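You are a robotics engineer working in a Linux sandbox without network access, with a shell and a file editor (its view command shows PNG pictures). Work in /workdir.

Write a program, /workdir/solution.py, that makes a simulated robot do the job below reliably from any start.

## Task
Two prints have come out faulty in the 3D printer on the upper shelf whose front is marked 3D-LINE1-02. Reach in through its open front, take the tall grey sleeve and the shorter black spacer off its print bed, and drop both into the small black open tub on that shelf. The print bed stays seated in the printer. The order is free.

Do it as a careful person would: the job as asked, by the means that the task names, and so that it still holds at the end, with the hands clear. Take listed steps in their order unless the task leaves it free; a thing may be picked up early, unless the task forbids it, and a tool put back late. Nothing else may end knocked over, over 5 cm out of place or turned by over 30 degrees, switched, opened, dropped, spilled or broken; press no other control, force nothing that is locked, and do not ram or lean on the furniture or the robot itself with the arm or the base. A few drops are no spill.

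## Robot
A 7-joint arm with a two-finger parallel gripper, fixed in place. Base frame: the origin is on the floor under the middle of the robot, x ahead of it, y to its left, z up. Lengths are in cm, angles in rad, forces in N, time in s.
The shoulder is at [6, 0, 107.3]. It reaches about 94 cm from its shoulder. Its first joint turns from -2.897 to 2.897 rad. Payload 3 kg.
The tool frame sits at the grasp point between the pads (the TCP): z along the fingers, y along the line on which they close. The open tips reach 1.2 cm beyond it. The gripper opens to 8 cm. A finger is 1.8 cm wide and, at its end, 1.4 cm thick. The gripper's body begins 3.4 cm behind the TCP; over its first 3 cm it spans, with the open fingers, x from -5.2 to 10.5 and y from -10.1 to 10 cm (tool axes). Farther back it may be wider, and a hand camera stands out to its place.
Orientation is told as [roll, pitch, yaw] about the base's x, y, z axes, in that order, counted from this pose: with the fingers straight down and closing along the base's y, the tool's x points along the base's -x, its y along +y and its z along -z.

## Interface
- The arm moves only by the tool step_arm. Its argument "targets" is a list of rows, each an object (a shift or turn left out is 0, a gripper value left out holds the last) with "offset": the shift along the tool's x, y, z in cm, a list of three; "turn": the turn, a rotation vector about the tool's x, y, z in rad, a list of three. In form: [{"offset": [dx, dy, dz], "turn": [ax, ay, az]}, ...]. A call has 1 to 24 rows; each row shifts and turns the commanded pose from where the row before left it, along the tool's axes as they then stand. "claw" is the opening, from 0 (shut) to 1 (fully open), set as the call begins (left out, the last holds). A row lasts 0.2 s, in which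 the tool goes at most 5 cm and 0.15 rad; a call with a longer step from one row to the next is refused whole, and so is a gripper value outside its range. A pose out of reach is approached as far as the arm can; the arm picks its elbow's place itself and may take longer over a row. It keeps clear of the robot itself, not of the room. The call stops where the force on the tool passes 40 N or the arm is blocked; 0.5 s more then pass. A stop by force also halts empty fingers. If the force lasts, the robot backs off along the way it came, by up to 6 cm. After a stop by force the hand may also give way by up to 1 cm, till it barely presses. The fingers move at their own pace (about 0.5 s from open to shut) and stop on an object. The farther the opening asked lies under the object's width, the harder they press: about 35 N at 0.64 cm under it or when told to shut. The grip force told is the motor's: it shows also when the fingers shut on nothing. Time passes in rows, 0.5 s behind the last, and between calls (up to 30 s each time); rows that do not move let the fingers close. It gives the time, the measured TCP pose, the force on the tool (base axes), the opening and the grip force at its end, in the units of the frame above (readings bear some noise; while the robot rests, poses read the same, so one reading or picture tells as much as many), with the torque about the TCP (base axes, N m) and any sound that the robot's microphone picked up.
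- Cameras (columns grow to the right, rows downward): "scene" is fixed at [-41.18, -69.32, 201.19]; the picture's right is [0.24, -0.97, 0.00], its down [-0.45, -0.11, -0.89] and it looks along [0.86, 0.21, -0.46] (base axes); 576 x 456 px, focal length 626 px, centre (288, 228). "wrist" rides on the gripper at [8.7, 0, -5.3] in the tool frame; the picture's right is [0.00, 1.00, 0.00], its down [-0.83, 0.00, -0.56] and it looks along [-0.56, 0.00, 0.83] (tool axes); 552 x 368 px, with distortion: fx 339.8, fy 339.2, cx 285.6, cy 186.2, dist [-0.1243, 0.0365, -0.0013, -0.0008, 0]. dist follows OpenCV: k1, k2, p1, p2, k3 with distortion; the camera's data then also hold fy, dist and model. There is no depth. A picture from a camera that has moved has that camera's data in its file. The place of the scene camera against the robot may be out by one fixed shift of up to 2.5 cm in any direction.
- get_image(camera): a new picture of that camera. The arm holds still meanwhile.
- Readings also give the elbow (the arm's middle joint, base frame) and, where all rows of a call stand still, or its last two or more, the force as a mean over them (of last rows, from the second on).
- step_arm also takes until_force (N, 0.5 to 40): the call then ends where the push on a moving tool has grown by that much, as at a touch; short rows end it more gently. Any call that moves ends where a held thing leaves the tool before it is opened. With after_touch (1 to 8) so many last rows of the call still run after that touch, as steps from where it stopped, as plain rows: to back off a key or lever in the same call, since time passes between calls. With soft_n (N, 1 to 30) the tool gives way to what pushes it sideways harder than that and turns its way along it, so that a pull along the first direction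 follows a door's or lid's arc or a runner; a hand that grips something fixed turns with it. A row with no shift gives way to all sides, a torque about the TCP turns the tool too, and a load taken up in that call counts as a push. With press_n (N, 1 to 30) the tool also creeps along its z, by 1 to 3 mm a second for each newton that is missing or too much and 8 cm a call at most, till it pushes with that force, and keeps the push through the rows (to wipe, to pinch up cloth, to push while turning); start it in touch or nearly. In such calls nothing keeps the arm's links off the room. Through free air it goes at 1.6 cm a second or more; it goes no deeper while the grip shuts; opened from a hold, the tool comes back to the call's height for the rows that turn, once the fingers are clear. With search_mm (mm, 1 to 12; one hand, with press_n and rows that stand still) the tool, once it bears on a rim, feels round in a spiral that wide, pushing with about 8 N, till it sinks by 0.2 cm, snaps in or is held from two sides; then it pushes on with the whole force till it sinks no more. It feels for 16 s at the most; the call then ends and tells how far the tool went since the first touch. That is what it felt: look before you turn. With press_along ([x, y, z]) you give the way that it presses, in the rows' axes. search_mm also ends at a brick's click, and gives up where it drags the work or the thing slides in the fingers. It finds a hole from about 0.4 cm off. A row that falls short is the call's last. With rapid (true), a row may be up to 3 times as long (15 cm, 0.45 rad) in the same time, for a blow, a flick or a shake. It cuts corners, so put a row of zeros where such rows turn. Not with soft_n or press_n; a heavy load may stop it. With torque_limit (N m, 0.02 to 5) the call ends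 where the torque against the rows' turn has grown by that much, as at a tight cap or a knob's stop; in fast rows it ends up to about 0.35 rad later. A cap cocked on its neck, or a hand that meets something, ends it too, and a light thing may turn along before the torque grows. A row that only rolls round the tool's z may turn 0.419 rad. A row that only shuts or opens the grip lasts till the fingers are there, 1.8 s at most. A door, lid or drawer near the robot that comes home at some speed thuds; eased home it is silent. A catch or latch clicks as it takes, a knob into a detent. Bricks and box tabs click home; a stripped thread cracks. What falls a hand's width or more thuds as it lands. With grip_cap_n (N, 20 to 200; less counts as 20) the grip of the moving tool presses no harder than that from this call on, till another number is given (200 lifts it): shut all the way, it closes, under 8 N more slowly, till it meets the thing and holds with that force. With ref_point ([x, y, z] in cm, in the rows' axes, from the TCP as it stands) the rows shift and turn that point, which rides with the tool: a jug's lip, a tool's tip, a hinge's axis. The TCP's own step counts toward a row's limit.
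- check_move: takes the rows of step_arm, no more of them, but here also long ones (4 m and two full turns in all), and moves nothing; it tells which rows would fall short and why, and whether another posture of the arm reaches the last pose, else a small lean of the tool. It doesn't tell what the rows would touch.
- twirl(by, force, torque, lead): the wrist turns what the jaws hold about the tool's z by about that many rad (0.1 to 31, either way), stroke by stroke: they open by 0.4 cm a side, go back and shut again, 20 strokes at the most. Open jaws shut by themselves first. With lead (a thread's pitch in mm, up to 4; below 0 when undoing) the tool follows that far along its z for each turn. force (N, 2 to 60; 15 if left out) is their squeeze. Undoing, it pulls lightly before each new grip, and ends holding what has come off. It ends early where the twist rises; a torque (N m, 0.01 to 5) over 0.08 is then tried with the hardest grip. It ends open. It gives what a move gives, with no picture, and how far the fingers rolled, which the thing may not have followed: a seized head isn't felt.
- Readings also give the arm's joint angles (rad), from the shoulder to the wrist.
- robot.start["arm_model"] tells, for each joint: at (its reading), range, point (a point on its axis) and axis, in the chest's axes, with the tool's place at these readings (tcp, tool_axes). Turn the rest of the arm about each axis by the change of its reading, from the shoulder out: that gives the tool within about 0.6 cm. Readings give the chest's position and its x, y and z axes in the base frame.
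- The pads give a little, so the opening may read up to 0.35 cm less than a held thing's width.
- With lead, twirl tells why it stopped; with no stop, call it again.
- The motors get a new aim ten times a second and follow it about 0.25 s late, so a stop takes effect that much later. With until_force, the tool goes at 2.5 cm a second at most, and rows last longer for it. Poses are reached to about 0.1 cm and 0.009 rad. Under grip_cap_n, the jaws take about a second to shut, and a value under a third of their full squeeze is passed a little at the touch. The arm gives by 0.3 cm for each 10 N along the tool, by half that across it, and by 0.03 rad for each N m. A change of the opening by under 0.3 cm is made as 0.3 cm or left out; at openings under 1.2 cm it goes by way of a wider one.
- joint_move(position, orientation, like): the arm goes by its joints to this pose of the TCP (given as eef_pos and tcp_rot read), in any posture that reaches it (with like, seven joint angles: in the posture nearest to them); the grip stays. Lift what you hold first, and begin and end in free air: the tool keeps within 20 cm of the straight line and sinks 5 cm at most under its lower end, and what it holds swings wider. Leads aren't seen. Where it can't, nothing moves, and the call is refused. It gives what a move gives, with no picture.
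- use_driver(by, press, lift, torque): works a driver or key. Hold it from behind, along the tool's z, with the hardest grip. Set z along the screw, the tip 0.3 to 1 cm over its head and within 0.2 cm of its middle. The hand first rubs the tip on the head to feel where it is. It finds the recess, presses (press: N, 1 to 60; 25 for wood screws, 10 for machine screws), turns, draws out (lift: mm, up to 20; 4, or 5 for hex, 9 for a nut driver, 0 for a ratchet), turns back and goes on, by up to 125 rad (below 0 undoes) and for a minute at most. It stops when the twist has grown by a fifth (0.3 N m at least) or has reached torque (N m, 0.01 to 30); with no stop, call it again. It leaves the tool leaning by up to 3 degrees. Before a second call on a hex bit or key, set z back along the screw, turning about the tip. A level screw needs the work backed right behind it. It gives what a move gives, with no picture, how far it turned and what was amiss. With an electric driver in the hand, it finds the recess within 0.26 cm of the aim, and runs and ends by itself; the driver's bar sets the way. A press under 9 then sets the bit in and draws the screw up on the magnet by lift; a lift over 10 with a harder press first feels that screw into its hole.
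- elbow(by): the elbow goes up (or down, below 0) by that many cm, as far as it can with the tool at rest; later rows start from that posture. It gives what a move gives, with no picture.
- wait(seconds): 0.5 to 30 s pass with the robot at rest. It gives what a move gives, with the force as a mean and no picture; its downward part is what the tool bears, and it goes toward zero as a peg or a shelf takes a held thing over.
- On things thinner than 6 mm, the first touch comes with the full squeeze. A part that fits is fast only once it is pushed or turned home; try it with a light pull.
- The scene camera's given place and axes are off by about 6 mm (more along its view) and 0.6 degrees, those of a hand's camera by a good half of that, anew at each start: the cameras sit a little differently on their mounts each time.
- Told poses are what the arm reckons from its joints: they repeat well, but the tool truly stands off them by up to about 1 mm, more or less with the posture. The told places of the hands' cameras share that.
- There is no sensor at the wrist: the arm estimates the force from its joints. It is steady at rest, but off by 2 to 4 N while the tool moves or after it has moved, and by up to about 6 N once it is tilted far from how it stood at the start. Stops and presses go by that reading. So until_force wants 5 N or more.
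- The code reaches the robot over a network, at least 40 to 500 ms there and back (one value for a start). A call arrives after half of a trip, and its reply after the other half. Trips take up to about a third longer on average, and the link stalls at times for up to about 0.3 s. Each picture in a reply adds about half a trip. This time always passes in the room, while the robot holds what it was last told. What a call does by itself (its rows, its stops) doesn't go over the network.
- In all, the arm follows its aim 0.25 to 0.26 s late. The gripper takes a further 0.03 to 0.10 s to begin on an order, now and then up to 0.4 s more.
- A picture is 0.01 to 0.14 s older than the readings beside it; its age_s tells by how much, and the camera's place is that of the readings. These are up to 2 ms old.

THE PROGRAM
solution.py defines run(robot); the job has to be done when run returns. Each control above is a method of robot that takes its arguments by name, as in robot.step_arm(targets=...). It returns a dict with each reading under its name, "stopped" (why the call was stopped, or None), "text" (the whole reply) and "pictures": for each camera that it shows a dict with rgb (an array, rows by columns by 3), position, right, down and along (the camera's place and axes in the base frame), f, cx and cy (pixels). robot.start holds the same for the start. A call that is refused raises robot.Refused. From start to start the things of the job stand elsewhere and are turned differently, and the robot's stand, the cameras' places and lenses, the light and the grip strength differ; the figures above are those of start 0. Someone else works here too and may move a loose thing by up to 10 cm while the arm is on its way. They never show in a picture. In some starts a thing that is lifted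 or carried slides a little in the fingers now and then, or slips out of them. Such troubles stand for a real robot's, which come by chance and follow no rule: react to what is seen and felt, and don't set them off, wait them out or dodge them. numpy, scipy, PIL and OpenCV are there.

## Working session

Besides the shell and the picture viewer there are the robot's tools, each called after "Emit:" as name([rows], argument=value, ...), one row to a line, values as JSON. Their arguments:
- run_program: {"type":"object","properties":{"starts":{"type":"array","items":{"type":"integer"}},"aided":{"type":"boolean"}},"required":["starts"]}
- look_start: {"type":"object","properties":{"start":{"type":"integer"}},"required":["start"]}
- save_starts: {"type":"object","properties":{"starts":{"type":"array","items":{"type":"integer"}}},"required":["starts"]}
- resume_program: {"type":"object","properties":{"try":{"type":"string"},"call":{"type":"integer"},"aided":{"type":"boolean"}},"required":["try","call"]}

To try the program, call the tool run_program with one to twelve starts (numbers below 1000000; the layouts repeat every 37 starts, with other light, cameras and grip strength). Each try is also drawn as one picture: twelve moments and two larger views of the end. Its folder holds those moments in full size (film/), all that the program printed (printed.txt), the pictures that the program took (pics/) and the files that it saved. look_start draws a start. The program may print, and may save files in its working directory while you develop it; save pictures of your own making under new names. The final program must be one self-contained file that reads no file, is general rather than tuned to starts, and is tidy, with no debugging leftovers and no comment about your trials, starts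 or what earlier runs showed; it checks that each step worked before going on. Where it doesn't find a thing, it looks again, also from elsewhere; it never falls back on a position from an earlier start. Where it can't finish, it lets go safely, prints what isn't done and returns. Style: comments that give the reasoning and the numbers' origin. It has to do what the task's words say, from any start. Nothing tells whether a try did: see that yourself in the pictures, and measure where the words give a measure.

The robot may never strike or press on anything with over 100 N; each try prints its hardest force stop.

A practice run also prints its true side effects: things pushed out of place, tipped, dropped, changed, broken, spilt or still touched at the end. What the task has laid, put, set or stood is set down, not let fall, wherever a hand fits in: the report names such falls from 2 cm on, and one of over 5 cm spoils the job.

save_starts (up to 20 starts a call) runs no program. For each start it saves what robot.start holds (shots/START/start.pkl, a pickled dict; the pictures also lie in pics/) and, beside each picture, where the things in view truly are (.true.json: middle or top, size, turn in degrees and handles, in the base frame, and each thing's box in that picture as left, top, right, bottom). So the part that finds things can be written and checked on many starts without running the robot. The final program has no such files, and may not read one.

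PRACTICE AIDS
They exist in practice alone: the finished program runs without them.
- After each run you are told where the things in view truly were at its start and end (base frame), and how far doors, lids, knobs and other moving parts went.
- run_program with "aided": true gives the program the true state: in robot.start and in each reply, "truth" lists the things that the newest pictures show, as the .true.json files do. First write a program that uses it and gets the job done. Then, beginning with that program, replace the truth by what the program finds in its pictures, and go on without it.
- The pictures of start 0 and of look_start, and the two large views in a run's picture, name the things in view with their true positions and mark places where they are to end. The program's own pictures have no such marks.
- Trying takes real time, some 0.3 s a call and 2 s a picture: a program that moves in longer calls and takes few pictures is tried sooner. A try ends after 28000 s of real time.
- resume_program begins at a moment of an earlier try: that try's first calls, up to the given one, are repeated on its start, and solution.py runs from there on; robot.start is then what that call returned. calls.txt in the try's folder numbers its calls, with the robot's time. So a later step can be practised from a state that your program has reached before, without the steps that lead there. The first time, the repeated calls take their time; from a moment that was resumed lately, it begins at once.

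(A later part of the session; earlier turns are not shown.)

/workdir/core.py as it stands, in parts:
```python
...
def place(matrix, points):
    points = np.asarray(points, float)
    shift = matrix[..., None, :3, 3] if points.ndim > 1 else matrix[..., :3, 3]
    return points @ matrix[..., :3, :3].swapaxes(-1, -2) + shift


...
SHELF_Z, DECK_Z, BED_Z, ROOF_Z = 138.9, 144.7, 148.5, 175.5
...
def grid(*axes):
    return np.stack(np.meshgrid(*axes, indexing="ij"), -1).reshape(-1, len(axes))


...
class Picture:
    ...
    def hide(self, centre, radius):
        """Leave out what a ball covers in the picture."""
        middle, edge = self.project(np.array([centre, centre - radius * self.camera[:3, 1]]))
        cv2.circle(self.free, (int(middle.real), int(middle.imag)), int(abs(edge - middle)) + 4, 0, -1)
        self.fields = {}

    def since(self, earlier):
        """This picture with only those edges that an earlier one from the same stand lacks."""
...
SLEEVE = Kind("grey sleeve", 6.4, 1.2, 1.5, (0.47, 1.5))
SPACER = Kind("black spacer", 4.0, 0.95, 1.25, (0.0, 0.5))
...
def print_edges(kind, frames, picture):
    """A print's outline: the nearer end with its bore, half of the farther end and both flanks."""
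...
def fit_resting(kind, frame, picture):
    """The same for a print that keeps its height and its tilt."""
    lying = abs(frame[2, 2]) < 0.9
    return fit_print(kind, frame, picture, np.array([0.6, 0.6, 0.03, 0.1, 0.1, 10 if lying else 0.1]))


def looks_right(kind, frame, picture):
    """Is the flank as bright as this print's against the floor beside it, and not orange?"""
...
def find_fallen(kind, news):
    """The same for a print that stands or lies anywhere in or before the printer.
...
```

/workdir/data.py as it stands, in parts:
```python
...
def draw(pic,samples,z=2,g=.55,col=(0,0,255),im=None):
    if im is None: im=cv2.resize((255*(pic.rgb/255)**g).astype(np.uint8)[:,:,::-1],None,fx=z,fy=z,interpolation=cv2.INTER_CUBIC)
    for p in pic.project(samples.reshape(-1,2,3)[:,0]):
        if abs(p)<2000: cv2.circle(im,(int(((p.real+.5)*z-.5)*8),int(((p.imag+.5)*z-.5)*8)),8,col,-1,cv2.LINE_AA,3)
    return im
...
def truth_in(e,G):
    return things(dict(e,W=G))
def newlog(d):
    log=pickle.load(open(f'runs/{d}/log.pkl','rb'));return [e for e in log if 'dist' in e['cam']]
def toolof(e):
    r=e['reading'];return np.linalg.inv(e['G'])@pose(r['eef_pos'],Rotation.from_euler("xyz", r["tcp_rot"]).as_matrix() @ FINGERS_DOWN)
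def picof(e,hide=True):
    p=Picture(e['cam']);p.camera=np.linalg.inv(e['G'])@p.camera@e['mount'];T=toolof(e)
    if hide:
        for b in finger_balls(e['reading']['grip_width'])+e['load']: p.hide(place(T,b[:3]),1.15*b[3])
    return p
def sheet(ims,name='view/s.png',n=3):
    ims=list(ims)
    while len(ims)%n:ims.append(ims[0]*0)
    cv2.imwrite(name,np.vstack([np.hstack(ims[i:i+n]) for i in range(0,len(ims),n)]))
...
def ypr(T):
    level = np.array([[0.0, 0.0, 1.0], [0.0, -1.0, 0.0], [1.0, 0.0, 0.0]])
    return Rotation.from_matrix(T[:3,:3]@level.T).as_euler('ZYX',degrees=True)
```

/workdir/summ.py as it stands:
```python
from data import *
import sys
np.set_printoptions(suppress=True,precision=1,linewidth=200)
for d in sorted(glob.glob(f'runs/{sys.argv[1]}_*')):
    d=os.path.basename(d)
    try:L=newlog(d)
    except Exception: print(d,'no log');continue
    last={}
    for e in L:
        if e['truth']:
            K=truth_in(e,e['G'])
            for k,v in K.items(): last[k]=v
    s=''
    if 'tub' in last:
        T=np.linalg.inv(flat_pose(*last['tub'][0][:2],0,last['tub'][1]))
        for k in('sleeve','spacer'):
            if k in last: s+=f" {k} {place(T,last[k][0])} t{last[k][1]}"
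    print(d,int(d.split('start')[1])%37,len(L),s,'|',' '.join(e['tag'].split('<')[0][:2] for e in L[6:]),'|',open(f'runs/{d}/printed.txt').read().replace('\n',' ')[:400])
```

Emit:
run_program(starts=[53,46,77,87,97,78,79,80,81,82,83,84], aided=true)

```text
start 53: the program ran to its end; ended at 147 s after 53 calls; force stops 0; side effects: none; picture: runs/019_start53/film.png
truly, at the start (base frame, cm): printed sleeve middle [33.2, -54.4, 151.7], turned -135.0 degrees; purge tub middle [2.3, -75.0, 142.8], turned -78.0 degrees; printed spacer middle [39.2, -47.7, 150.5], turned -135.0 degrees; printed spacer middle [49.5, -17.0, 140.9], turned -135.0 degrees; upper right printer power switch middle [42.3, -27.9, 142.0], turned to 11.0 degrees (shut -11.0, open 11.0)
truly, at the end (base frame, cm): printed sleeve middle [0.0, -74.8, 142.5], turned 127.0 degrees; purge tub middle [2.5, -75.0, 142.8], turned -76.0 degrees; printed spacer middle [1.5, -76.7, 140.4], turned 108.0 degrees; upper right printer start key middle [11.7, -59.0, 141.7], slid to -0.0 (shut 0.0, open 0.2); upper right printer bed-down key middle [8.3, -62.4, 141.7], slid to -0.0 (shut 0.0, open 0.2); upper right printer top lid middle [36.6, -55.8, 175.2], turned to -0.0 degrees (shut 0.0, open 100.0); print bed middle [37.4, -56.6, 148.1], turned -135.0 degrees; upper right printer middle [37.4, -56.6, 157.2], turned -135.0 degrees; upper right printer bed lift middle [40.0, -59.2, 146.6], slid to -0.0 (shut -0.2, open 16.9); upper right printer power switch middle [42.3, -27.9, 142.0], turned to 11.0 degrees (shut -11.0, open 11.0)
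truly, parts that move: upper right printer power switch turns from -11 (shut) to 11 (open) degrees: 11 at the start, 11 to 11 on the way, 11 at the end; upper right dry box latch turns from 0 (shut) to 80 (open) degrees: 0 at the start, 0 to 0 on the way, 0 at the end; upper right printer start key slides from 0 (shut) to 2 (open) mm: -0 at the start, -0 to -0 on the way, -0 at the end; upper right printer top lid turns from 0 (shut) to 100 (open) degrees: -0 at the start, -0 to -0 on the way, -0 at the end; upper right printer bed-down key slides from 0 (shut) to 2 (open) mm: -0 at the start, -0 to -0 on the way, -0 at the end; upper right printer bed lift slides from -2 (shut) to 169 (open) mm: -0 at the start, -0 to -0 on the way, -0 at the end

start 46: the program ran to its end; ended at 166 s after 65 calls; force stops 0; side effects: none; picture: runs/019_start46/film.png
truly, at the start (base frame, cm): printed sleeve middle [47.4, -54.4, 151.7], turned -135.0 degrees; purge tub middle [16.7, -73.5, 142.8], turned -138.0 degrees; printed spacer middle [53.4, -47.7, 150.5], turned -135.0 degrees; printed spacer middle [63.6, -17.0, 140.9], turned -135.0 degrees; upper right printer power switch middle [56.5, -27.9, 142.0], turned to 11.0 degrees (shut -11.0, open 11.0); upper right dry box latch middle [80.2, -6.5, 165.0], turned to 0.0 degrees (shut 0.0, open 80.0)
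truly, at the end (base frame, cm): printed sleeve middle [17.2, -72.2, 140.7], turned -140.0 degrees; purge tub middle [15.9, -72.5, 142.8], turned -138.0 degrees; printed spacer middle [13.4, -70.9, 142.8], turned 175.0 degrees; upper right printer start key middle [25.9, -59.0, 141.7], slid to -0.0 (shut 0.0, open 0.2); upper right printer bed-down key middle [22.5, -62.4, 141.7], slid to -0.0 (shut 0.0, open 0.2); upper right printer top lid middle [50.7, -55.8, 175.2], turned to -0.0 degrees (shut 0.0, open 100.0); print bed middle [51.5, -56.6, 148.1], turned -135.0 degrees; upper right printer middle [51.5, -56.6, 157.2], turned -135.0 degrees; upper right printer bed lift middle [54.1, -59.2, 146.6], slid to -0.0 (shut -0.2, open 16.9); upper right printer power switch middle [56.5, -27.9, 142.0], turned to 11.0 degrees (shut -11.0, open 11.0)
truly, parts that move: upper right printer power switch turns from -11 (shut) to 11 (open) degrees: 11 at the start, 11 to 11 on the way, 11 at the end; upper right dry box latch turns from 0 (shut) to 80 (open) degrees: 0 at the start, 0 to 0 on the way, 0 at the end; upper right printer top lid turns from 0 (shut) to 100 (open) degrees: -0 at the start, -0 to -0 on the way, -0 at the end; upper right printer bed lift slides from -2 (shut) to 169 (open) mm: -0 at the start, -0 to -0 on the way, -0 at the end; upper right printer start key slides from 0 (shut) to 2 (open) mm: -0 at the start, -0 to -0 on the way, -0 at the end; upper right printer bed-down key slides from 0 (shut) to 2 (open) mm: -0 at the start, -0 to -0 on the way, -0 at the end
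Trying again: the black spacer is no longer where it was.

start 77: the program ran to its end; ended at 139 s after 48 calls; force stops 0; side effects: none; picture: runs/019_start77/film.png
truly, at the start (base frame, cm): printed sleeve middle [58.0, 50.9, 151.7], turned -45.0 degrees; purge tub middle [73.9, 18.2, 142.8], turned -81.0 degrees; printed spacer middle [51.3, 56.9, 150.5], turned -45.0 degrees; upper right printer bed-down key middle [65.9, 26.0, 141.7], slid to -0.0 (shut 0.0, open 0.2); upper right printer start key middle [62.5, 29.4, 141.7], slid to -0.0 (shut 0.0, open 0.2)
truly, at the end (base frame, cm): printed sleeve middle [72.1, 19.2, 142.6], turned -98.0 degrees; purge tub middle [73.3, 18.2, 142.8], turned -80.0 degrees; printed spacer middle [57.2, 64.2, 150.5], turned -38.0 degrees; upper right printer start key middle [62.5, 29.4, 141.7], slid to -0.0 (shut 0.0, open 0.2); upper right printer bed-down key middle [65.9, 26.0, 141.7], slid to -0.0 (shut 0.0, open 0.2); upper right printer top lid middle [59.3, 54.2, 175.2], turned to -0.0 degrees (shut 0.0, open 100.0); print bed middle [60.2, 55.1, 148.1], turned -45.0 degrees; upper right printer middle [60.2, 55.1, 157.2], turned -45.0 degrees; upper right printer bed lift middle [62.7, 57.7, 146.6], slid to -0.0 (shut -0.2, open 16.9); upper right printer power switch middle [31.4, 60.0, 142.0], turned to 11.0 degrees (shut -11.0, open 11.0)
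truly, parts that move: upper right printer bed-down key slides from 0 (shut) to 2 (open) mm: -0 at the start, -0 to -0 on the way, -0 at the end; upper right printer start key slides from 0 (shut) to 2 (open) mm: -0 at the start, -0 to -0 on the way, -0 at the end; upper right printer top lid turns from 0 (shut) to 100 (open) degrees: -0 at the start, -0 to -0 on the way, -0 at the end; upper right printer bed lift slides from -2 (shut) to 169 (open) mm: -0 at the start, -0 to -0 on the way, -0 at the end; upper right printer power switch turns from -11 (shut) to 11 (open) degrees: 11 at the start, 11 to 11 on the way, 11 at the end
Trying again: the black spacer is no longer where it was.
Trying again: the arm has no room to grip the black spacer.
Trying again: the arm has no room to grip the black spacer.
Giving up: the arm has no room to grip the black spacer.
Not done: the black spacer isn't known to be in the tub.

start 87: the program ran to its end; ended at 296 s after 102 calls; force stops 0; side effects: none; picture: runs/019_start87/film.png
truly, at the start (base frame, cm): printed sleeve middle [54.4, 54.4, 151.7], turned -45.0 degrees; purge tub middle [75.1, 26.7, 142.8], turned 149.0 degrees; printed spacer middle [47.7, 60.5, 150.5], turned -45.0 degrees; snap hook middle [71.1, 4.7, 130.9], turned -45.0 degrees; upper right printer bed-down key middle [62.4, 29.6, 141.7], slid to -0.0 (shut 0.0, open 0.2); upper right printer start key middle [59.0, 32.9, 141.7], slid to -0.0 (shut 0.0, open 0.2)
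truly, at the end (base frame, cm): purge tub middle [74.8, 25.9, 142.8], turned 147.0 degrees; printed spacer middle [72.4, 24.6, 143.4], turned -112.0 degrees; upper right printer start key middle [59.0, 32.9, 141.7], slid to -0.0 (shut 0.0, open 0.2); upper right printer bed-down key middle [62.4, 29.6, 141.7], slid to -0.0 (shut 0.0, open 0.2); upper right printer top lid middle [55.8, 57.8, 175.2], turned to -0.0 degrees (shut 0.0, open 100.0); print bed middle [56.6, 58.6, 148.1], turned -45.0 degrees; upper right printer middle [56.6, 58.6, 157.2], turned -45.0 degrees; upper right printer bed lift middle [59.2, 61.2, 146.6], slid to -0.0 (shut -0.2, open 16.9)
truly, parts that move: upper right printer bed-down key slides from 0 (shut) to 2 (open) mm: -0 at the start, -0 to -0 on the way, -0 at the end; upper right printer start key slides from 0 (shut) to 2 (open) mm: -0 at the start, -0 to -0 on the way, -0 at the end; upper right printer top lid turns from 0 (shut) to 100 (open) degrees: -0 at the start, -0 to -0 on the way, -0 at the end; upper right printer bed lift slides from -2 (shut) to 169 (open) mm: -0 at the start, -0 to -0 on the way, -0 at the end; upper right printer power switch turns from -11 (shut) to 11 (open) degrees: 11 at the start, 11 to 11 on the way, 11 at the end
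Trying again: the black spacer is no longer where it was.
Trying again: the black spacer has missed the tub.
Trying again: the arm has no room to grip the black spacer.
Trying again: the jaws don't hold the black spacer.
Trying again: the black spacer is no longer where it was.
Trying again: the black spacer is no longer where it was.
Giving up: the black spacer is no longer where it was.
Not done: the black spacer isn't known to be in the tub.

start 97: the program ran to its end; ended at 147 s after 56 calls; force stops 0; side effects: none; picture: runs/019_start97/film.png
truly, at the start (base frame, cm): printed sleeve middle [77.0, -5.0, 151.7], turned -90.0 degrees; purge tub middle [69.7, -39.0, 142.8], turned -2.0 degrees; printed spacer middle [76.5, 4.0, 150.5], turned -90.0 degrees; upper right printer power switch middle [64.7, 20.2, 142.0], turned to 11.0 degrees (shut -11.0, open 11.0); print bed middle [81.5, -3.6, 148.1], turned -90.0 degrees; upper right printer bed lift middle [85.1, -3.6, 146.6], slid to -0.0 (shut -0.2, open 16.9); printed spacer middle [62.0, 33.0, 140.9], turned -90.0 degrees
truly, at the end (base frame, cm): purge tub middle [69.7, -38.0, 142.8], turned -4.0 degrees; printed spacer middle [68.8, -35.7, 143.3], turned -120.0 degrees; upper right printer start key middle [65.0, -23.4, 141.7], slid to -0.0 (shut 0.0, open 0.2); upper right printer bed-down key middle [65.0, -28.2, 141.7], slid to -0.0 (shut 0.0, open 0.2); upper right printer top lid middle [80.3, -3.6, 175.2], turned to -0.0 degrees (shut 0.0, open 100.0); print bed middle [81.5, -3.6, 148.1], turned -90.0 degrees; upper right printer middle [81.5, -3.6, 157.2], turned -90.0 degrees; upper right printer bed lift middle [85.1, -3.6, 146.6], slid to -0.0 (shut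 -0.2, open 16.9); upper right printer power switch middle [64.7, 20.2, 142.0], turned to 11.0 degrees (shut -11.0, open 11.0); upper right printer print head middle [81.5, 16.9, 169.2], slid to -20.5 (shut -21.1, open 21.1)
truly, parts that move: upper right printer power switch turns from -11 (shut) to 11 (open) degrees: 11 at the start, 11 to 11 on the way, 11 at the end; upper right printer bed lift slides from -2 (shut) to 169 (open) mm: -0 at the start, -0 to -0 on the way, -0 at the end; upper right printer top lid turns from 0 (shut) to 100 (open) degrees: -0 at the start, -0 to -0 on the way, -0 at the end; upper right printer print head slides from -211 (shut) to 211 (open) mm: -205 at the start, -205 to -205 on the way, -205 at the end; upper right printer start key slides from 0 (shut) to 2 (open) mm: -0 at the start, -0 to -0 on the way, -0 at the end; upper right printer bed-down key slides from 0 (shut) to 2 (open) mm: -0 at the start, -0 to -0 on the way, -0 at the end

start 78: the program ran to its end; ended at 151 s after 55 calls; force stops 0; side effects: none; picture: runs/019_start78/film.png
truly, at the start (base frame, cm): printed sleeve middle [47.0, -20.0, 151.7], turned -90.0 degrees; purge tub middle [35.5, -57.5, 142.8], turned -30.0 degrees; printed spacer middle [46.5, -11.0, 150.5], turned -90.0 degrees; upper right printer start key middle [35.0, -38.4, 141.7], slid to -0.0 (shut 0.0, open 0.2); upper right printer bed-down key middle [35.0, -43.2, 141.7], slid to -0.0 (shut 0.0, open 0.2); upper right printer power switch middle [34.7, 5.2, 142.0], turned to 11.0 degrees (shut -11.0, open 11.0); print bed middle [51.5, -18.6, 148.1], turned -90.0 degrees; upper right printer bed lift middle [55.1, -18.6, 146.6], slid to -0.0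 (shut -0.2, open 16.9); upper right printer middle [51.5, -18.6, 157.2], turned -90.0 degrees
truly, at the end (base frame, cm): printed sleeve middle [36.4, -57.5, 140.6], turned 51.0 degrees; purge tub middle [36.0, -56.7, 142.8], turned -30.0 degrees; printed spacer middle [36.7, -53.8, 142.9], turned -150.0 degrees; upper right printer start key middle [35.0, -38.4, 141.7], slid to -0.0 (shut 0.0, open 0.2); upper right printer bed-down key middle [35.0, -43.2, 141.7], slid to -0.0 (shut 0.0, open 0.2); upper right printer top lid middle [50.3, -18.6, 175.2], turned to -0.0 degrees (shut 0.0, open 100.0); print bed middle [51.5, -18.6, 148.1], turned -90.0 degrees; upper right printer middle [51.5, -18.6, 157.2], turned -90.0 degrees; upper right printer bed lift middle [55.1, -18.6, 146.6], slid to -0.0 (shut -0.2, open 16.9)
truly, parts that move: upper right printer start key slides from 0 (shut) to 2 (open) mm: -0 at the start, -0 to -0 on the way, -0 at the end; upper right printer bed-down key slides from 0 (shut) to 2 (open) mm: -0 at the start, -0 to -0 on the way, -0 at the end; upper right printer power switch turns from -11 (shut) to 11 (open) degrees: 11 at the start, 11 to 11 on the way, 11 at the end; upper right printer bed lift slides from -2 (shut) to 169 (open) mm: -0 at the start, -0 to -0 on the way, -0 at the end; upper right printer top lid turns from 0 (shut) to 100 (open) degrees: -0 at the start, -0 to -0 on the way, -0 at the end

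start 79: the program ran to its end; ended at 147 s after 53 calls; force stops 0; side effects: none; picture: runs/019_start79/film.png
truly, at the start (base frame, cm): printed sleeve middle [57.0, 10.0, 151.7], turned -90.0 degrees; purge tub middle [54.0, -27.5, 142.8], turned -112.0 degrees; printed spacer middle [56.5, 19.0, 150.5], turned -90.0 degrees; print bed middle [61.5, 11.4, 148.1], turned -90.0 degrees
truly, at the end (base frame, cm): printed sleeve middle [55.5, -28.1, 142.5], turned -142.0 degrees; purge tub middle [54.1, -27.3, 142.8], turned -111.0 degrees; upper right printer start key middle [45.0, -8.4, 141.7], slid to -0.0 (shut 0.0, open 0.2); upper right printer bed-down key middle [45.0, -13.2, 141.7], slid to -0.0 (shut 0.0, open 0.2); upper right printer top lid middle [60.3, 11.4, 175.2], turned to -0.0 degrees (shut 0.0, open 100.0); print bed middle [61.5, 11.4, 148.1], turned -90.0 degrees; upper right printer middle [61.5, 11.4, 157.2], turned -90.0 degrees; upper right printer bed lift middle [65.1, 11.4, 146.6], slid to -0.0 (shut -0.2, open 16.9)
truly, parts that move: upper right printer start key slides from 0 (shut) to 2 (open) mm: -0 at the start, -0 to -0 on the way, -0 at the end; upper right printer top lid turns from 0 (shut) to 100 (open) degrees: -0 at the start, -0 to -0 on the way, -0 at the end; upper right printer bed-down key slides from 0 (shut) to 2 (open) mm: -0 at the start, -0 to -0 on the way, -0 at the end; upper right printer bed lift slides from -2 (shut) to 169 (open) mm: -0 at the start, -0.1 to -0 on the way, -0 at the end; upper right printer power switch turns from -11 (shut) to 11 (open) degrees: 11 at the start, 11 to 11 on the way, 11 at the end

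start 80: the program ran to its end; ended at 149 s after 55 calls; force stops 0; side effects: none; picture: runs/019_start80/film.png
truly, at the start (base frame, cm): printed sleeve middle [62.0, -5.0, 151.7], turned -90.0 degrees; purge tub middle [57.0, -40.1, 142.8], turned 72.0 degrees; printed spacer middle [61.5, 4.0, 150.5], turned -90.0 degrees; upper right printer start key middle [50.0, -23.4, 141.7], slid to -0.0 (shut 0.0, open 0.2); upper right printer bed-down key middle [50.0, -28.2, 141.7], slid to -0.0 (shut 0.0, open 0.2); upper right printer power switch middle [49.7, 20.2, 142.0], turned to 11.0 degrees (shut -11.0, open 11.0); print bed middle [66.5, -3.6, 148.1], turned -90.0 degrees; upper right printer bed lift middle [70.1, -3.6, 146.6], slid to -0.0 (shut -0.2, open 16.9); upper right printer middle [66.5, -3.6, 157.2], turned -90.0 degrees; printed spacer middle [47.0, 33.0, 140.9], turned -90.0 degrees
truly, at the end (base frame, cm): printed sleeve middle [55.9, -39.0, 142.7], turned -134.0 degrees; purge tub middle [56.9, -39.8, 142.8], turned 74.0 degrees; printed spacer middle [57.5, -41.5, 141.6], turned -131.0 degrees; upper right printer start key middle [50.0, -23.4, 141.7], slid to -0.0 (shut 0.0, open 0.2); upper right printer bed-down key middle [50.0, -28.2, 141.7], slid to -0.0 (shut 0.0, open 0.2); upper right printer top lid middle [65.3, -3.6, 175.2], turned to -0.0 degrees (shut 0.0, open 100.0); print bed middle [66.5, -3.6, 148.1], turned -90.0 degrees; upper right printer middle [66.5, -3.6, 157.2], turned -90.0 degrees; upper right printer bed lift middle [70.1, -3.6, 146.6], slid to -0.0 (shut -0.2, open 16.9); upper right printer power switch middle [49.7, 20.2, 142.0], turned to 11.0 degrees (shut -11.0, open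 11.0)
truly, parts that move: upper right printer start key slides from 0 (shut) to 2 (open) mm: -0 at the start, -0 to -0 on the way, -0 at the end; upper right printer bed-down key slides from 0 (shut) to 2 (open) mm: -0 at the start, -0 to -0 on the way, -0 at the end; upper right printer power switch turns from -11 (shut) to 11 (open) degrees: 11 at the start, 11 to 11 on the way, 11 at the end; upper right printer bed lift slides from -2 (shut) to 169 (open) mm: -0 at the start, -0 to -0 on the way, -0 at the end; upper right printer top lid turns from 0 (shut) to 100 (open) degrees: -0 at the start, -0 to -0 on the way, -0 at the end

start 81: the program ran to its end; ended at 190 s after 71 calls; force stops 0; side effects: none; picture: runs/019_start81/film.png
truly, at the start (base frame, cm): printed sleeve middle [33.2, -54.4, 151.7], turned -135.0 degrees; purge tub middle [0.1, -73.6, 142.8], turned 24.0 degrees; printed spacer middle [39.2, -47.7, 150.5], turned -135.0 degrees; printed spacer middle [49.5, -17.0, 140.9], turned -135.0 degrees; upper right printer power switch middle [42.3, -27.9, 142.0], turned to 11.0 degrees (shut -11.0, open 11.0)
truly, at the end (base frame, cm): printed sleeve middle [2.5, -74.0, 142.5], turned 165.0 degrees; purge tub middle [1.0, -73.1, 142.8], turned 29.0 degrees; upper right printer start key middle [11.7, -59.0, 141.7], slid to -0.0 (shut 0.0, open 0.2); upper right printer bed-down key middle [8.3, -62.4, 141.7], slid to -0.0 (shut 0.0, open 0.2); upper right printer top lid middle [36.6, -55.8, 175.2], turned to -0.0 degrees (shut 0.0, open 100.0); print bed middle [37.4, -56.6, 148.1], turned -135.0 degrees; upper right printer middle [37.4, -56.6, 157.2], turned -135.0 degrees; upper right printer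 bed lift middle [40.0, -59.2, 146.6], slid to -0.0 (shut -0.2, open 16.9); upper right printer power switch middle [42.3, -27.9, 142.0], turned to 11.0 degrees (shut -11.0, open 11.0)
truly, parts that move: upper right printer power switch turns from -11 (shut) to 11 (open) degrees: 11 at the start, 11 to 11 on the way, 11 at the end; upper right printer start key slides from 0 (shut) to 2 (open) mm: -0 at the start, -0 to -0 on the way, -0 at the end; upper right printer bed lift slides from -2 (shut) to 169 (open) mm: -0 at the start, -0 to -0 on the way, -0 at the end; upper right printer bed-down key slides from 0 (shut) to 2 (open) mm: -0 at the start, -0 to -0 on the way, -0 at the end; upper right printer top lid turns from 0 (shut) to 100 (open) degrees: -0 at the start, -0 to -0 on the way, -0 at the end
Trying again: the black spacer is no longer where it was.

start 82: the program ran to its end; ended at 177 s after 56 calls; force stops 0; side effects: none; picture: runs/019_start82/film.png
truly, at the start (base frame, cm): printed sleeve middle [47.0, -10.0, 151.7], turned -90.0 degrees; purge tub middle [38.8, -47.1, 142.8], turned -46.0 degrees; printed spacer middle [46.5, -1.0, 150.5], turned -90.0 degrees; lower right printer top lid middle [53.0, 2.1, 91.0], turned to -0.0 degrees (shut 0.0, open 100.0); lower right printer middle [54.2, 2.1, 73.0], turned -90.0 degrees
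truly, at the end (base frame, cm): purge tub middle [39.1, -46.7, 142.8], turned -46.0 degrees; printed spacer middle [41.6, -45.5, 142.9], turned -134.0 degrees; upper right printer start key middle [35.0, -28.4, 141.7], slid to -0.0 (shut 0.0, open 0.2); upper right printer bed-down key middle [35.0, -33.2, 141.7], slid to -0.0 (shut 0.0, open 0.2); upper right printer top lid middle [50.3, -8.6, 175.2], turned to -0.0 degrees (shut 0.0, open 100.0); print bed middle [51.5, -8.6, 148.1], turned -90.0 degrees; upper right printer middle [51.5, -8.6, 157.2], turned -90.0 degrees; upper right printer bed lift middle [55.1, -8.6, 146.6], slid to -0.0 (shut -0.2, open 16.9)
truly, parts that move: lower right printer top lid turns from 0 (shut) to 100 (open) degrees: -0 at the start, -0 to -0 on the way, -0 at the end; upper right printer start key slides from 0 (shut) to 2 (open) mm: -0 at the start, -0 to -0 on the way, -0 at the end; upper right printer top lid turns from 0 (shut) to 100 (open) degrees: -0 at the start, -0 to -0 on the way, -0 at the end; upper right printer bed lift slides from -2 (shut) to 169 (open) mm: -0 at the start, -0 to -0 on the way, -0 at the end; upper right printer bed-down key slides from 0 (shut) to 2 (open) mm: -0 at the start, -0 to -0 on the way, -0 at the end; upper right printer power switch turns from -11 (shut) to 11 (open) degrees: 11 at the start, 11 to 11 on the way, 11 at the end

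start 83: the program ran to its end; ended at 155 s after 56 calls; force stops 0; side effects: none; picture: runs/019_start83/film.png
truly, at the start (base frame, cm): printed sleeve middle [47.4, -54.4, 151.7], turned -135.0 degrees; purge tub middle [16.7, -73.5, 142.8], turned -138.0 degrees; printed spacer middle [53.4, -47.7, 150.5], turned -135.0 degrees; printed spacer middle [63.6, -17.0, 140.9], turned -135.0 degrees; upper right printer power switch middle [56.5, -27.9, 142.0], turned to 11.0 degrees (shut -11.0, open 11.0); upper right dry box latch middle [80.2, -6.5, 165.0], turned to 0.0 degrees (shut 0.0, open 80.0)
truly, at the end (base frame, cm): printed sleeve middle [16.8, -71.7, 140.6], turned -140.0 degrees; purge tub middle [15.7, -72.3, 142.8], turned -137.0 degrees; printed spacer middle [13.8, -71.5, 143.0], turned 171.0 degrees; upper right printer start key middle [25.9, -59.0, 141.7], slid to -0.0 (shut 0.0, open 0.2); upper right printer bed-down key middle [22.5, -62.4, 141.7], slid to -0.0 (shut 0.0, open 0.2); upper right printer top lid middle [50.7, -55.8, 175.2], turned to -0.0 degrees (shut 0.0, open 100.0); print bed middle [51.5, -56.6, 148.1], turned -135.0 degrees; upper right printer middle [51.5, -56.6, 157.2], turned -135.0 degrees; upper right printer bed lift middle [54.1, -59.2, 146.6], slid to -0.0 (shut -0.2, open 16.9); upper right printer power switch middle [56.5, -27.9, 142.0], turned to 11.0 degrees (shut -11.0, open 11.0)
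truly, parts that move: upper right printer power switch turns from -11 (shut) to 11 (open) degrees: 11 at the start, 11 to 11 on the way, 11 at the end; upper right dry box latch turns from 0 (shut) to 80 (open) degrees: 0 at the start, 0 to 0 on the way, 0 at the end; upper right printer top lid turns from 0 (shut) to 100 (open) degrees: -0 at the start, -0 to -0 on the way, -0 at the end; upper right printer start key slides from 0 (shut) to 2 (open) mm: -0 at the start, -0 to -0 on the way, -0 at the end; upper right printer bed lift slides from -2 (shut) to 169 (open) mm: -0 at the start, -0 to -0 on the way, -0 at the end; upper right printer bed-down key slides from 0 (shut) to 2 (open) mm: -0 at the start, -0 to -0 on the way, -0 at the end

start 84: the program ran to its end; ended at 214 s after 84 calls; force stops 0; side effects: none; picture: runs/019_start84/film.png
truly, at the start (base frame, cm): printed sleeve middle [40.3, 40.3, 151.7], turned -45.0 degrees; purge tub middle [60.4, 8.6, 142.8], turned 39.0 degrees; printed spacer middle [33.6, 46.3, 150.5], turned -45.0 degrees; upper right printer start key middle [44.8, 18.8, 141.7], slid to -0.0 (shut 0.0, open 0.2)
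truly, at the end (base frame, cm): purge tub middle [60.3, 8.7, 142.8], turned 39.0 degrees; printed spacer middle [58.3, 9.7, 143.1], turned -91.0 degrees; upper right printer start key middle [44.8, 18.8, 141.7], slid to -0.0 (shut 0.0, open 0.2); upper right printer bed-down key middle [48.2, 15.4, 141.7], slid to -0.0 (shut 0.0, open 0.2); upper right printer top lid middle [41.6, 43.6, 175.2], turned to -0.0 degrees (shut 0.0, open 100.0); print bed middle [42.5, 44.5, 148.1], turned -45.0 degrees; upper right printer middle [42.5, 44.5, 157.2], turned -45.0 degrees; upper right printer bed lift middle [45.1, 47.0, 146.6], slid to -0.0 (shut -0.2, open 16.9); upper right printer power switch middle [13.8, 49.4, 142.0], turned to 11.0 degrees (shut -11.0, open 11.0)
truly, parts that move: upper right printer start key slides from 0 (shut) to 2 (open) mm: -0 at the start, -0 to -0 on the way, -0 at the end; upper right printer bed lift slides from -2 (shut) to 169 (open) mm: -0 at the start, -0 to -0 on the way, -0 at the end; upper right printer power switch turns from -11 (shut) to 11 (open) degrees: 11 at the start, 11 to 11 on the way, 11 at the end; upper right printer top lid turns from 0 (shut) to 100 (open) degrees: -0 at the start, -0 to -0 on the way, -0 at the end; upper right printer bed-down key slides from 0 (shut) to 2 (open) mm: -0 at the start, -0 to -0 on the way, -0 at the end
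  ! stopped in row 8: the held thing left the tool; the commanded pose is now the measured one None t 74.3 [ -6.31 -14.46 152.79] now [-11.59 -26.11 152.28]
Trying again: the move ended early (stopped in row 8: the held thing left the tool; the commanded pose is now the measured one).
Trying again: the grey sleeve is no longer where it was.
```

```bash
cd /workdir && python summ.py 019; cat > dump.py <<'E'
from data import *
import sys
np.set_printoptions(suppress=True,precision=2,linewidth=220)
L=newlog(sys.argv[1]);a=int(sys.argv[2]) if len(sys.argv)>2 else 0
for i,e in enumerate(L):
    if i<a: continue
    K=truth_in(e,e['G']) if e['truth'] else {}
    print(i,e['tag'][:22],e['reading']['clock'],'w',e['reading']['grip_width'],toolof(e)[:3,3].round(1),ypr(toolof(e)).round(0),'tub',None if e['tub'] is None else (e['tub'][:2,3].round(1).tolist(),round(np.degrees(np.arctan2(e['tub'][1,0],e['tub'][0,0])))),'held',e['held'] and e['held'][1][:3,3],' '.join(f"{k[:2]}{v[0].round(1)}{v[1]:.0f}" for k,v in K.items()))
E
python dump.py 019_start87 9; python dump.py 019_start77 9; python dump.py 019_start84 8
```

```text
019_start46 9 22  sleeve [  1.2  -0.6 140.7] t93 spacer [ -0.8   2.9 142.8] t37 | si si si ai ch lo lo lo si lo si si si ai ch lo | Trying again: the black spacer is no longer where it was. 
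019_start53 16 18  sleeve [ -0.8  -2.4 142.5] t0 spacer [  1.4  -1.4 140.4] t95 | si si si ai ch lo si si si ai ch lo | 
019_start77 3 17  sleeve [  1.2   1.  142.6] t44 spacer [ 48.1   7.9 150.5] t0 | si si si ai ch lo lo si lo lo lo | Trying again: the black spacer is no longer where it was. Trying again: the arm has no room to grip the black spacer. Trying again: the arm has no room to grip the black spacer. Giving up: the arm has no room to grip the black spacer. Not done: the black spacer isn't known to be in the tub. 
019_start78 4 19  sleeve [  0.7  -0.5 140.6] t93 spacer [ -0.8   2.9 142.9] t35 | si si si ai ch lo lo si si si ai ch lo | 
019_start79 5 18  sleeve [ -0.2  -1.6 142.5] t0 spacer [ -1.    1.3 141.3] t0 | si si si ai ch lo si si si ai ch lo | 
019_start80 6 19  sleeve [  0.5   1.2 142.7] t41 spacer [ -1.5  -1.  141.6] t38 | si si si ai ai ch lo si si si ai ch lo | 
019_start81 7 25  sleeve [  0.9  -1.5 142.5] t0 spacer [  0.2   1.8 141.3] t0 | lo lo lo lo lo si si si ai ch lo si lo si si si ai ch lo | Trying again: the black spacer is no longer where it was. 
019_start82 8 19  sleeve [ -0.8  -0.5 140.6] t93 spacer [  0.9   2.6 142.9] t32 | si si si ai ch lo lo si si si ai ch lo | 
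019_start83 9 20  sleeve [  1.2  -0.3 140.6] t93 spacer [ -0.8   1.9 143. ] t33 | si si si ai ch lo lo lo si si si ai ch lo | 
019_start84 10 28  sleeve [  0.9   0.3 140.7] t93 spacer [ -0.9   2.  143.1] t28 | si si si lo si lo lo lo lo si si si ai ch lo lo si si si ai ch lo |   ! stopped in row 8: the held thing left the tool; the commanded pose is now the measured one None t 74.3 [ -6.31 -14.46 152.79] now [-11.59 -26.11 152.28] Trying again: the move ended early (stopped in row 8: the held thing left the tool; the commanded pose is now the measured one). Trying again: the grey sleeve is no longer where it was. 
019_start87 13 32  sleeve [ -0.2   0.3 140.6] t93 spacer [ -1.3  -2.4 143.4] t17 | si si si ai ch lo lo si lo si si si ai ai ch lo lo si si si lo si lo si lo si | Trying again: the black spacer is no longer where it was. Trying again: the black spacer has missed the tub. Trying again: the arm has no room to grip the black spacer. Trying again: the jaws don't hold the black spacer. Trying again: the black spacer is no longer where it was. Trying again: the black spacer is no longer where it was. Giving up: the black spacer is no longer where it was. Not done
019_start97 23 20  sleeve [  0.   -0.4 140.7] t93 spacer [ -1.1   2.2 143.3] t22 | si si si ai ai ch lo lo si si si ai ch lo | 
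9 aim<drop 75.6 w 2.29 [-12.6 -31.7 153.3] [-34.  29.  -7.] tub ([-9.6, -35.6], 104) held [-0.38  0.    0.15] sl[-12.6 -31.7 152.8]7 tu[ -9.7 -35.5 142.8]-76 sp[ -5.1   7.7 150.5]0
10 check_tub<drop 88.0 w 8.0 [-12.5 -31.8 153.3] [-33.  29.  -7.] tub ([-9.5, -35.6], 104) held None sl[-10.2 -35.7 140.7]93 tu[-10.4 -35.9 142.8]-78 sp[ -5.1   7.7 150.5]0
11 look_again<check_tub 93.8 w 8.0 [-26.5 -24.7 156.5] [-40.  20.   0.] tub ([-9.5, -35.8], 103) held None sl[-10.2 -35.7 140.7]93 tu[-10.4 -35.9 142.8]-78 sp[ -5.1   7.7 150.5]0
12 look_again<seek_prints 98.6 w 8.0 [-19.7   0.7 156.4] [ 2. 16.  1.] tub ([-9.5, -35.8], 103) held None sl[-10.2 -35.7 140.7]93 tu[-10.4 -35.9 142.8]-78 sp[ -5.1   7.7 150.5]0
13 sight<pick 106.5 w 5.5 [-11.9   7.  152.2] [ 5. 27.  0.] tub ([-9.5, -35.8], 103) held None sl[-10.2 -35.7 140.7]93 tu[-10.4 -35.9 142.8]-78 sp[  0.4   5.2 150.5]0
14 look_again<seek_prints 116.0 w 6.0 [-19.8   0.8 156.3] [ 2. 16. -0.] tub ([-9.5, -35.8], 103) held None sl[-10.2 -35.7 140.7]93 tu[-10.4 -35.9 142.8]-78 sp[  0.4   5.2 150.5]0
15 sight<pick 123.8 w 5.5 [ -6.7   4.5 153.2] [ 5. 20.  0.] tub ([-9.5, -35.8], 103) held None sl[-10.2 -35.7 140.7]93 tu[-10.4 -35.9 142.8]-78 sp[  0.4   5.2 150.5]0
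16 sight<pick 125.8 w 5.5 [ -3.3   4.8 153.1] [ 5. 20.  0.] tub ([-9.5, -35.8], 103) held None sl[-10.2 -35.7 140.7]93 tu[-10.4 -35.9 142.8]-78 sp[  0.4   5.2 150.5]0
17 sight<pick 128.2 w 5.5 [  0.3   5.  152.4] [ 5. 20. -0.] tub ([-9.5, -35.8], 103) held None sl[-10.2 -35.7 140.7]93 tu[-10.4 -35.9 142.8]-78 sp[  0.4   5.2 150.5]0
18 aim<drop 141.3 w 1.78 [-15.4 -31.5 153.6] [-48.  26.   2.] tub ([-9.5, -35.8], 103) held [-1.74 -0.    0.8 ] sl[-10.2 -35.7 140.7]93 tu[-10.4 -35.9 142.8]-78 sp[-15.4 -31.4 151.7]7
19 aim<drop 146.4 w 1.78 [-16.  -31.7 153.7] [-57.  25.   6.] tub ([-10.5, -36.1], 102) held [-1.74 -0.    0.8 ] sl[-10.2 -35.7 140.7]93 tu[-10.4 -35.9 142.8]-78 sp[-15.8 -31.5 151.8]7
20 check_tub<drop 159.8 w 8.0 [-15.9 -31.7 153.6] [-57.  25.   6.] tub ([-10.5, -36.0], 102) held None sl[-10.2 -35.7 140.6]93 tu[-10.4 -35.9 142.8]-78 sp[-13.1 -35.1 143.4]17
21 look_again<check_tub 165.8 w 8.0 [-26.5 -24.7 156.6] [-40.  20.   0.] tub ([-10.5, -36.0], 102) held None sl[-10.2 -35.7 140.6]93 tu[-10.4 -35.9 142.8]-78 sp[-13.1 -35.1 143.4]17
22 look_again<seek_prints 204.8 w 8.0 [-19.8   0.8 156.3] [ 2. 16.  0.] tub ([-10.5, -36.0], 102) held None sl[-10.2 -35.7 140.6]93 tu[-10.4 -35.9 142.8]-78 sp[-13.1 -35.1 143.4]17
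23 sight<pick 221.1 w 7.6 [-10.6  -3.6 152.4] [-1. 37.  0.] tub ([-10.5, -36.0], 102) held None sl[-10.2 -35.7 140.6]93 tu[-10.4 -35.9 142.8]-78 sp[-13.1 -35.1 143.4]17
24 sight<pick 223.1 w 7.6 [ -7.4  -3.6 151.7] [-2. 36.  0.] tub ([-10.5, -36.0], 102) held None sl[-10.2 -35.7 140.6]93 tu[-10.4 -35.9 142.8]-78 sp[-13.1 -35.1 143.4]17
25 sight<pick 225.6 w 7.6 [ -4.   -3.7 150.2] [-1. 36.  0.] tub ([-10.5, -36.0], 102) held None sl[-10.2 -35.7 140.6]93 tu[-10.4 -35.9 142.8]-78 sp[-13.1 -35.1 143.4]17
26 look_again<seek_prints 238.2 w 6.0 [-19.8   0.8 156.2] [ 2. 16.  0.] tub ([-10.5, -36.0], 102) held None sl[-10.2 -35.7 140.6]93 tu[-10.4 -35.9 142.8]-78 sp[-13.1 -35.1 143.4]17
27 sight<pick 247.8 w 7.6 [-11.3  -3.6 152.5] [-2. 38.  0.] tub ([-10.5, -36.0], 102) held None sl[-10.2 -35.7 140.6]93 tu[-10.4 -35.9 142.8]-78 sp[-13.1 -35.1 143.4]17
28 look_again<seek_prints 257.4 w 7.6 [-19.8   0.7 156.2] [ 2. 16.  0.] tub ([-10.5, -36.0], 102) held None sl[-10.2 -35.7 140.6]93 tu[-10.4 -35.9 142.8]-78 sp[-13.1 -35.1 143.4]17
29 sight<pick 268.5 w 7.6 [-11.2  -3.1 152.4] [-7. 35. -0.] tub ([-10.5, -36.0], 102) held None sl[-10.2 -35.7 140.6]93 tu[-10.4 -35.9 142.8]-78 sp[-13.1 -35.1 143.4]17
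30 look_again<seek_prints 279.0 w 7.6 [-19.8   0.8 156.3] [ 2. 16. -0.] tub ([-10.5, -36.0], 102) held None sl[-10.2 -35.7 140.6]93 tu[-10.4 -35.9 142.8]-78 sp[-13.1 -35.1 143.4]17
31 sight<pick 289.8 w 7.6 [-11.1  -2.5 152.4] [-11.  36.   1.] tub ([-10.5, -36.0], 102) held None sl[-10.2 -35.7 140.6]93 tu[-10.4 -35.9 142.8]-78 sp[-13.1 -35.1 143.4]17
9 aim<drop 79.4 w 2.28 [-18.4 -32.2 153.2] [-55.  30.   1.] tub ([-16.4, -35.9], 54) held [-0.37  0.    0.23] sl[-18.4 -32.3 152.8]9 tu[-16.4 -35.9 142.8]54 sp[ -5.    7.4 150.5]0
10 check_tub<drop 92.2 w 7.99 [-18.4 -32.1 153.3] [-55.  30.   1.] tub ([-16.5, -35.8], 54) held None sl[-17.  -34.  142.6]44 tu[-16.9 -35.5 142.8]55 sp[ -5.    7.4 150.5]0
11 look_again<check_tub 96.8 w 7.99 [-26.5 -24.7 156.6] [-40.  20.  -0.] tub ([-16.8, -35.4], 55) held None sl[-17.  -34.  142.6]44 tu[-16.9 -35.5 142.8]55 sp[ -5.    7.4 150.5]0
12 look_again<seek_prints 102.6 w 7.99 [-19.8   1.1 156.2] [ 0. 16. -0.] tub ([-16.8, -35.4], 55) held None sl[-17.  -34.  142.6]44 tu[-16.9 -35.5 142.8]55 sp[ -5.    7.4 150.5]0
13 sight<pick 110.2 w 5.48 [-12.    7.2 152.2] [ 4. 27.  0.] tub ([-16.8, -35.4], 55) held None sl[-17.  -34.  142.6]44 tu[-16.9 -35.5 142.8]55 sp[  1.5   8.1 150.5]0
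14 look_again<seek_prints 120.2 w 5.97 [-19.8   1.2 156.2] [ 0. 16.  0.] tub ([-16.8, -35.4], 55) held None sl[-17.  -34.  142.6]44 tu[-16.9 -35.5 142.8]55 sp[  4.3   8.4 150.5]0
15 look_again<seek_prints 125.9 w 5.97 [-19.7   1.1 156.2] [-0. 16.  0.] tub ([-16.8, -35.4], 55) held None sl[-17.  -34.  142.6]44 tu[-16.9 -35.5 142.8]55 sp[  4.3   8.4 150.5]0
16 look_again<seek_prints 131.4 w 5.97 [-19.8   1.1 156.2] [ 0. 16.  0.] tub ([-16.8, -35.4], 55) held None sl[-17.  -34.  142.6]44 tu[-16.9 -35.5 142.8]55 sp[  4.3   8.4 150.5]0
8 sight<pick 62.5 w 6.0 [ -4.6  -1.5 152.1] [ 3. 23. -0.] tub ([-12.7, -38.0], -6) held None sl[ -4.4  -1.5 151.7]0 tu[-12.7 -38.1 142.8]-6 sp[ -4.9   7.4 150.5]0
9 look_again<seek_prints 86.6 w 5.96 [-20.    0.2 156.1] [ 3. 16. -0.] tub ([-12.7, -38.0], -6) held None sl[-10.5 -22.5 147.9]0 tu[-12.7 -38.1 142.8]-6 sp[ -4.9   7.4 150.5]0
10 sight<pick 98.4 w 7.96 [-11.3  -5.  152.4] [-1. 37.  0.] tub ([-12.7, -38.0], -6) held None sl[-10.5 -22.5 147.9]0 tu[-12.7 -38.1 142.8]-6 sp[ -4.9   7.4 150.5]0
11 look_again<seek_prints 108.5 w 7.96 [-20.    0.2 156.2] [ 3. 16. -0.] tub ([-12.7, -38.0], -6) held None sl[-10.5 -22.5 147.9]0 tu[-12.7 -38.1 142.8]-6 sp[ -4.9   7.4 150.5]0
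12 look_again<seek_prints 114.1 w 7.96 [-25.2 -14.3 153.9] [-17.  22.   0.] tub ([-12.7, -38.0], -6) held None sl[-10.5 -22.5 147.9]0 tu[-12.7 -38.1 142.8]-6 sp[ -4.9   7.4 150.5]0
13 look_again<seek_prints 118.2 w 7.96 [-37.  -15.2 153.5] [-17.  30.   0.] tub ([-12.7, -38.0], -6) held None sl[-10.5 -22.5 147.9]0 tu[-12.7 -38.1 142.8]-6 sp[ -4.9   7.4 150.5]0
14 look_again<seek_prints 122.1 w 7.96 [-26.7 -24.9 156.6] [-40.  21.  -0.] tub ([-12.7, -38.0], -6) held None sl[-10.5 -22.5 147.9]0 tu[-12.7 -38.1 142.8]-6 sp[ -4.9   7.4 150.5]0
15 sight<pick 129.8 w 5.96 [-17.5 -21.4 149.7] [-8. 27. -0.] tub ([-12.7, -38.0], -6) held None sl[-10.5 -22.5 147.9]0 tu[-12.7 -38.1 142.8]-6 sp[ -4.9   7.4 150.5]0
16 sight<pick 132.1 w 5.96 [-14.  -22.  149.6] [-8. 27. -0.] tub ([-12.7, -38.0], -6) held None sl[-10.5 -22.5 147.9]0 tu[-12.7 -38.1 142.8]-6 sp[ -4.9   7.4 150.5]0
17 sight<pick 134.6 w 5.96 [-10.6 -22.3 148.9] [-8. 27. -0.] tub ([-12.7, -38.0], -6) held None sl[-10.5 -22.5 147.9]0 tu[-12.7 -38.1 142.8]-6 sp[ -4.9   7.4 150.5]0
18 aim<drop 143.4 w 2.32 [-15.2 -34.3 153.6] [-68.  29.   2.] tub ([-12.7, -38.0], -6) held [-0.82  0.    0.44] sl[-15.1 -34.4 152.2]2 tu[-12.7 -38.1 142.8]-6 sp[ -4.9   7.4 150.5]0
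19 check_tub<drop 156.0 w 7.99 [-15.3 -34.3 153.8] [-68.  29.   2.] tub ([-12.8, -38.0], -5) held None sl[-12.1 -37.2 142.6]47 tu[-12.6 -38.1 142.8]-6 sp[ -4.9   7.4 150.5]0
20 look_again<check_tub 162.0 w 7.99 [-26.8 -24.8 156.6] [-40.  20.  -1.] tub ([-12.7, -38.0], -6) held None sl[-12.1 -37.2 142.6]47 tu[-12.6 -38.1 142.8]-6 sp[ -4.9   7.4 150.5]0
21 look_again<seek_prints 167.3 w 7.99 [-20.    0.2 156.2] [ 3. 16. -0.] tub ([-12.7, -38.0], -6) held None sl[-12.1 -37.2 142.6]47 tu[-12.6 -38.1 142.8]-6 sp[ -4.9   7.4 150.5]0
22 sight<pick 175.2 w 5.5 [-12.    6.8 152.1] [ 6. 28. -0.] tub ([-12.7, -38.0], -6) held None sl[-12.1 -37.2 142.6]47 tu[-12.6 -38.1 142.8]-6 sp[ -4.9   7.4 150.5]0
23 sight<pick 177.5 w 5.5 [ -8.5   7.1 152.3] [ 7. 27.  0.] tub ([-12.7, -38.0], -6) held None sl[-12.1 -37.2 142.6]47 tu[-12.6 -38.1 142.8]-6 sp[ -4.9   7.4 150.5]0
24 sight<pick 180.0 w 5.5 [ -5.    7.4 151.5] [ 7. 27.  0.] tub ([-12.7, -38.0], -6) held None sl[-12.1 -37.2 142.6]47 tu[-12.6 -38.1 142.8]-6 sp[ -4.9   7.4 150.5]0
25 aim<drop 191.2 w 1.78 [-16.3 -30.9 152.7] [-54.  27.  -7.] tub ([-12.7, -38.0], -6) held [-0.93 -0.    0.47] sl[-12.1 -37.2 142.6]47 tu[-12.6 -38.1 142.8]-6 sp[-16.3 -31.1 151.7]6
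26 check_tub<drop 204.3 w 8.0 [-16.5 -31.  152.6] [-53.  27.  -6.] tub ([-12.8, -38.0], -6) held None sl[-11.8 -37.8 140.7]93 tu[-12.7 -38.  142.8]-6 sp[-13.4 -35.9 143.1]28
27 look_again<check_tub 209.4 w 8.0 [-26.7 -24.8 156.6] [-40.  20.  -0.] tub ([-12.8, -37.9], -6) held None sl[-11.8 -37.8 140.7]93 tu[-12.7 -38.  142.8]-6 sp[-13.4 -35.9 143.1]28
```

```bash
cd /workdir && cat > t42.py <<'E'
from data import *
import sys
np.set_printoptions(suppress=True,precision=2,linewidth=200)
def stand(e): return e['G']@toolof(e)
def ref(L,e):
    G=L[6]['G'];c=[]
    for o in L[1:6]:
        d=np.linalg.norm(stand(o)[:3,3]-stand(e)[:3,3]);c.append((d,o))
    o=min(c,key=lambda x:x[0])[1]
    return picof(dict(o,G=G,mount=L[6]['mount']))
def newsof(L,i):
    e=L[i];p=picof(e);n=p.since(ref(L,e));tub=L[min(i+1,len(L)-1)]['tub']
    for centre in grid([-1.2, 1.2], [-2.6, 0, 2.6], SHELF_Z + np.array([2, 4.5, 7])): n.hide(place(tub, centre), 2.0)
    return p,n
if __name__=='__main__':
  ims=[]
  for a in sys.argv[1:]:
    d,i,k=a.split(':');i=int(i);L=newlog(d);p,n=newsof(L,i);kind=dict(sl=SLEEVE,sp=SPACER)[k]
    f,s=find_fallen(kind,n);f2,s2=fit_resting(kind,f,p);print(a,f[:3,3],f[:3,2],round(s,2),round(s2,2),looks_right(kind,f2,p))
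    im=draw(p,print_edges(kind,f,p),z=1);ims.append(im)
    r=ref(L,L[i]);ims.append(draw(r,np.zeros((0,2,3)),z=1))
    ims.append(cv2.cvtColor(np.clip(np.abs(n.edges)*n.free*20+40*(n.free==0),0,255).astype(np.uint8),cv2.COLOR_GRAY2BGR))
  sheet(ims)
E
OMP_NUM_THREADS=1 python t42.py 019_start87:21:sp 019_start87:22:sp 019_start84:9:sl
```

```text
019_start87:21:sp [  5.24 -29.26 145.8 ] [ 0.18  0.98 -0.05] 0.58 0.58 False
019_start87:22:sp [ -3.68  -3.77 149.6 ] [ 0.01  1.   -0.05] 0.57 0.67 False
019_start84:9:sl [ -4.3   -5.   149.85] [ 0.06  1.   -0.05] 0.47 0.66 True
```

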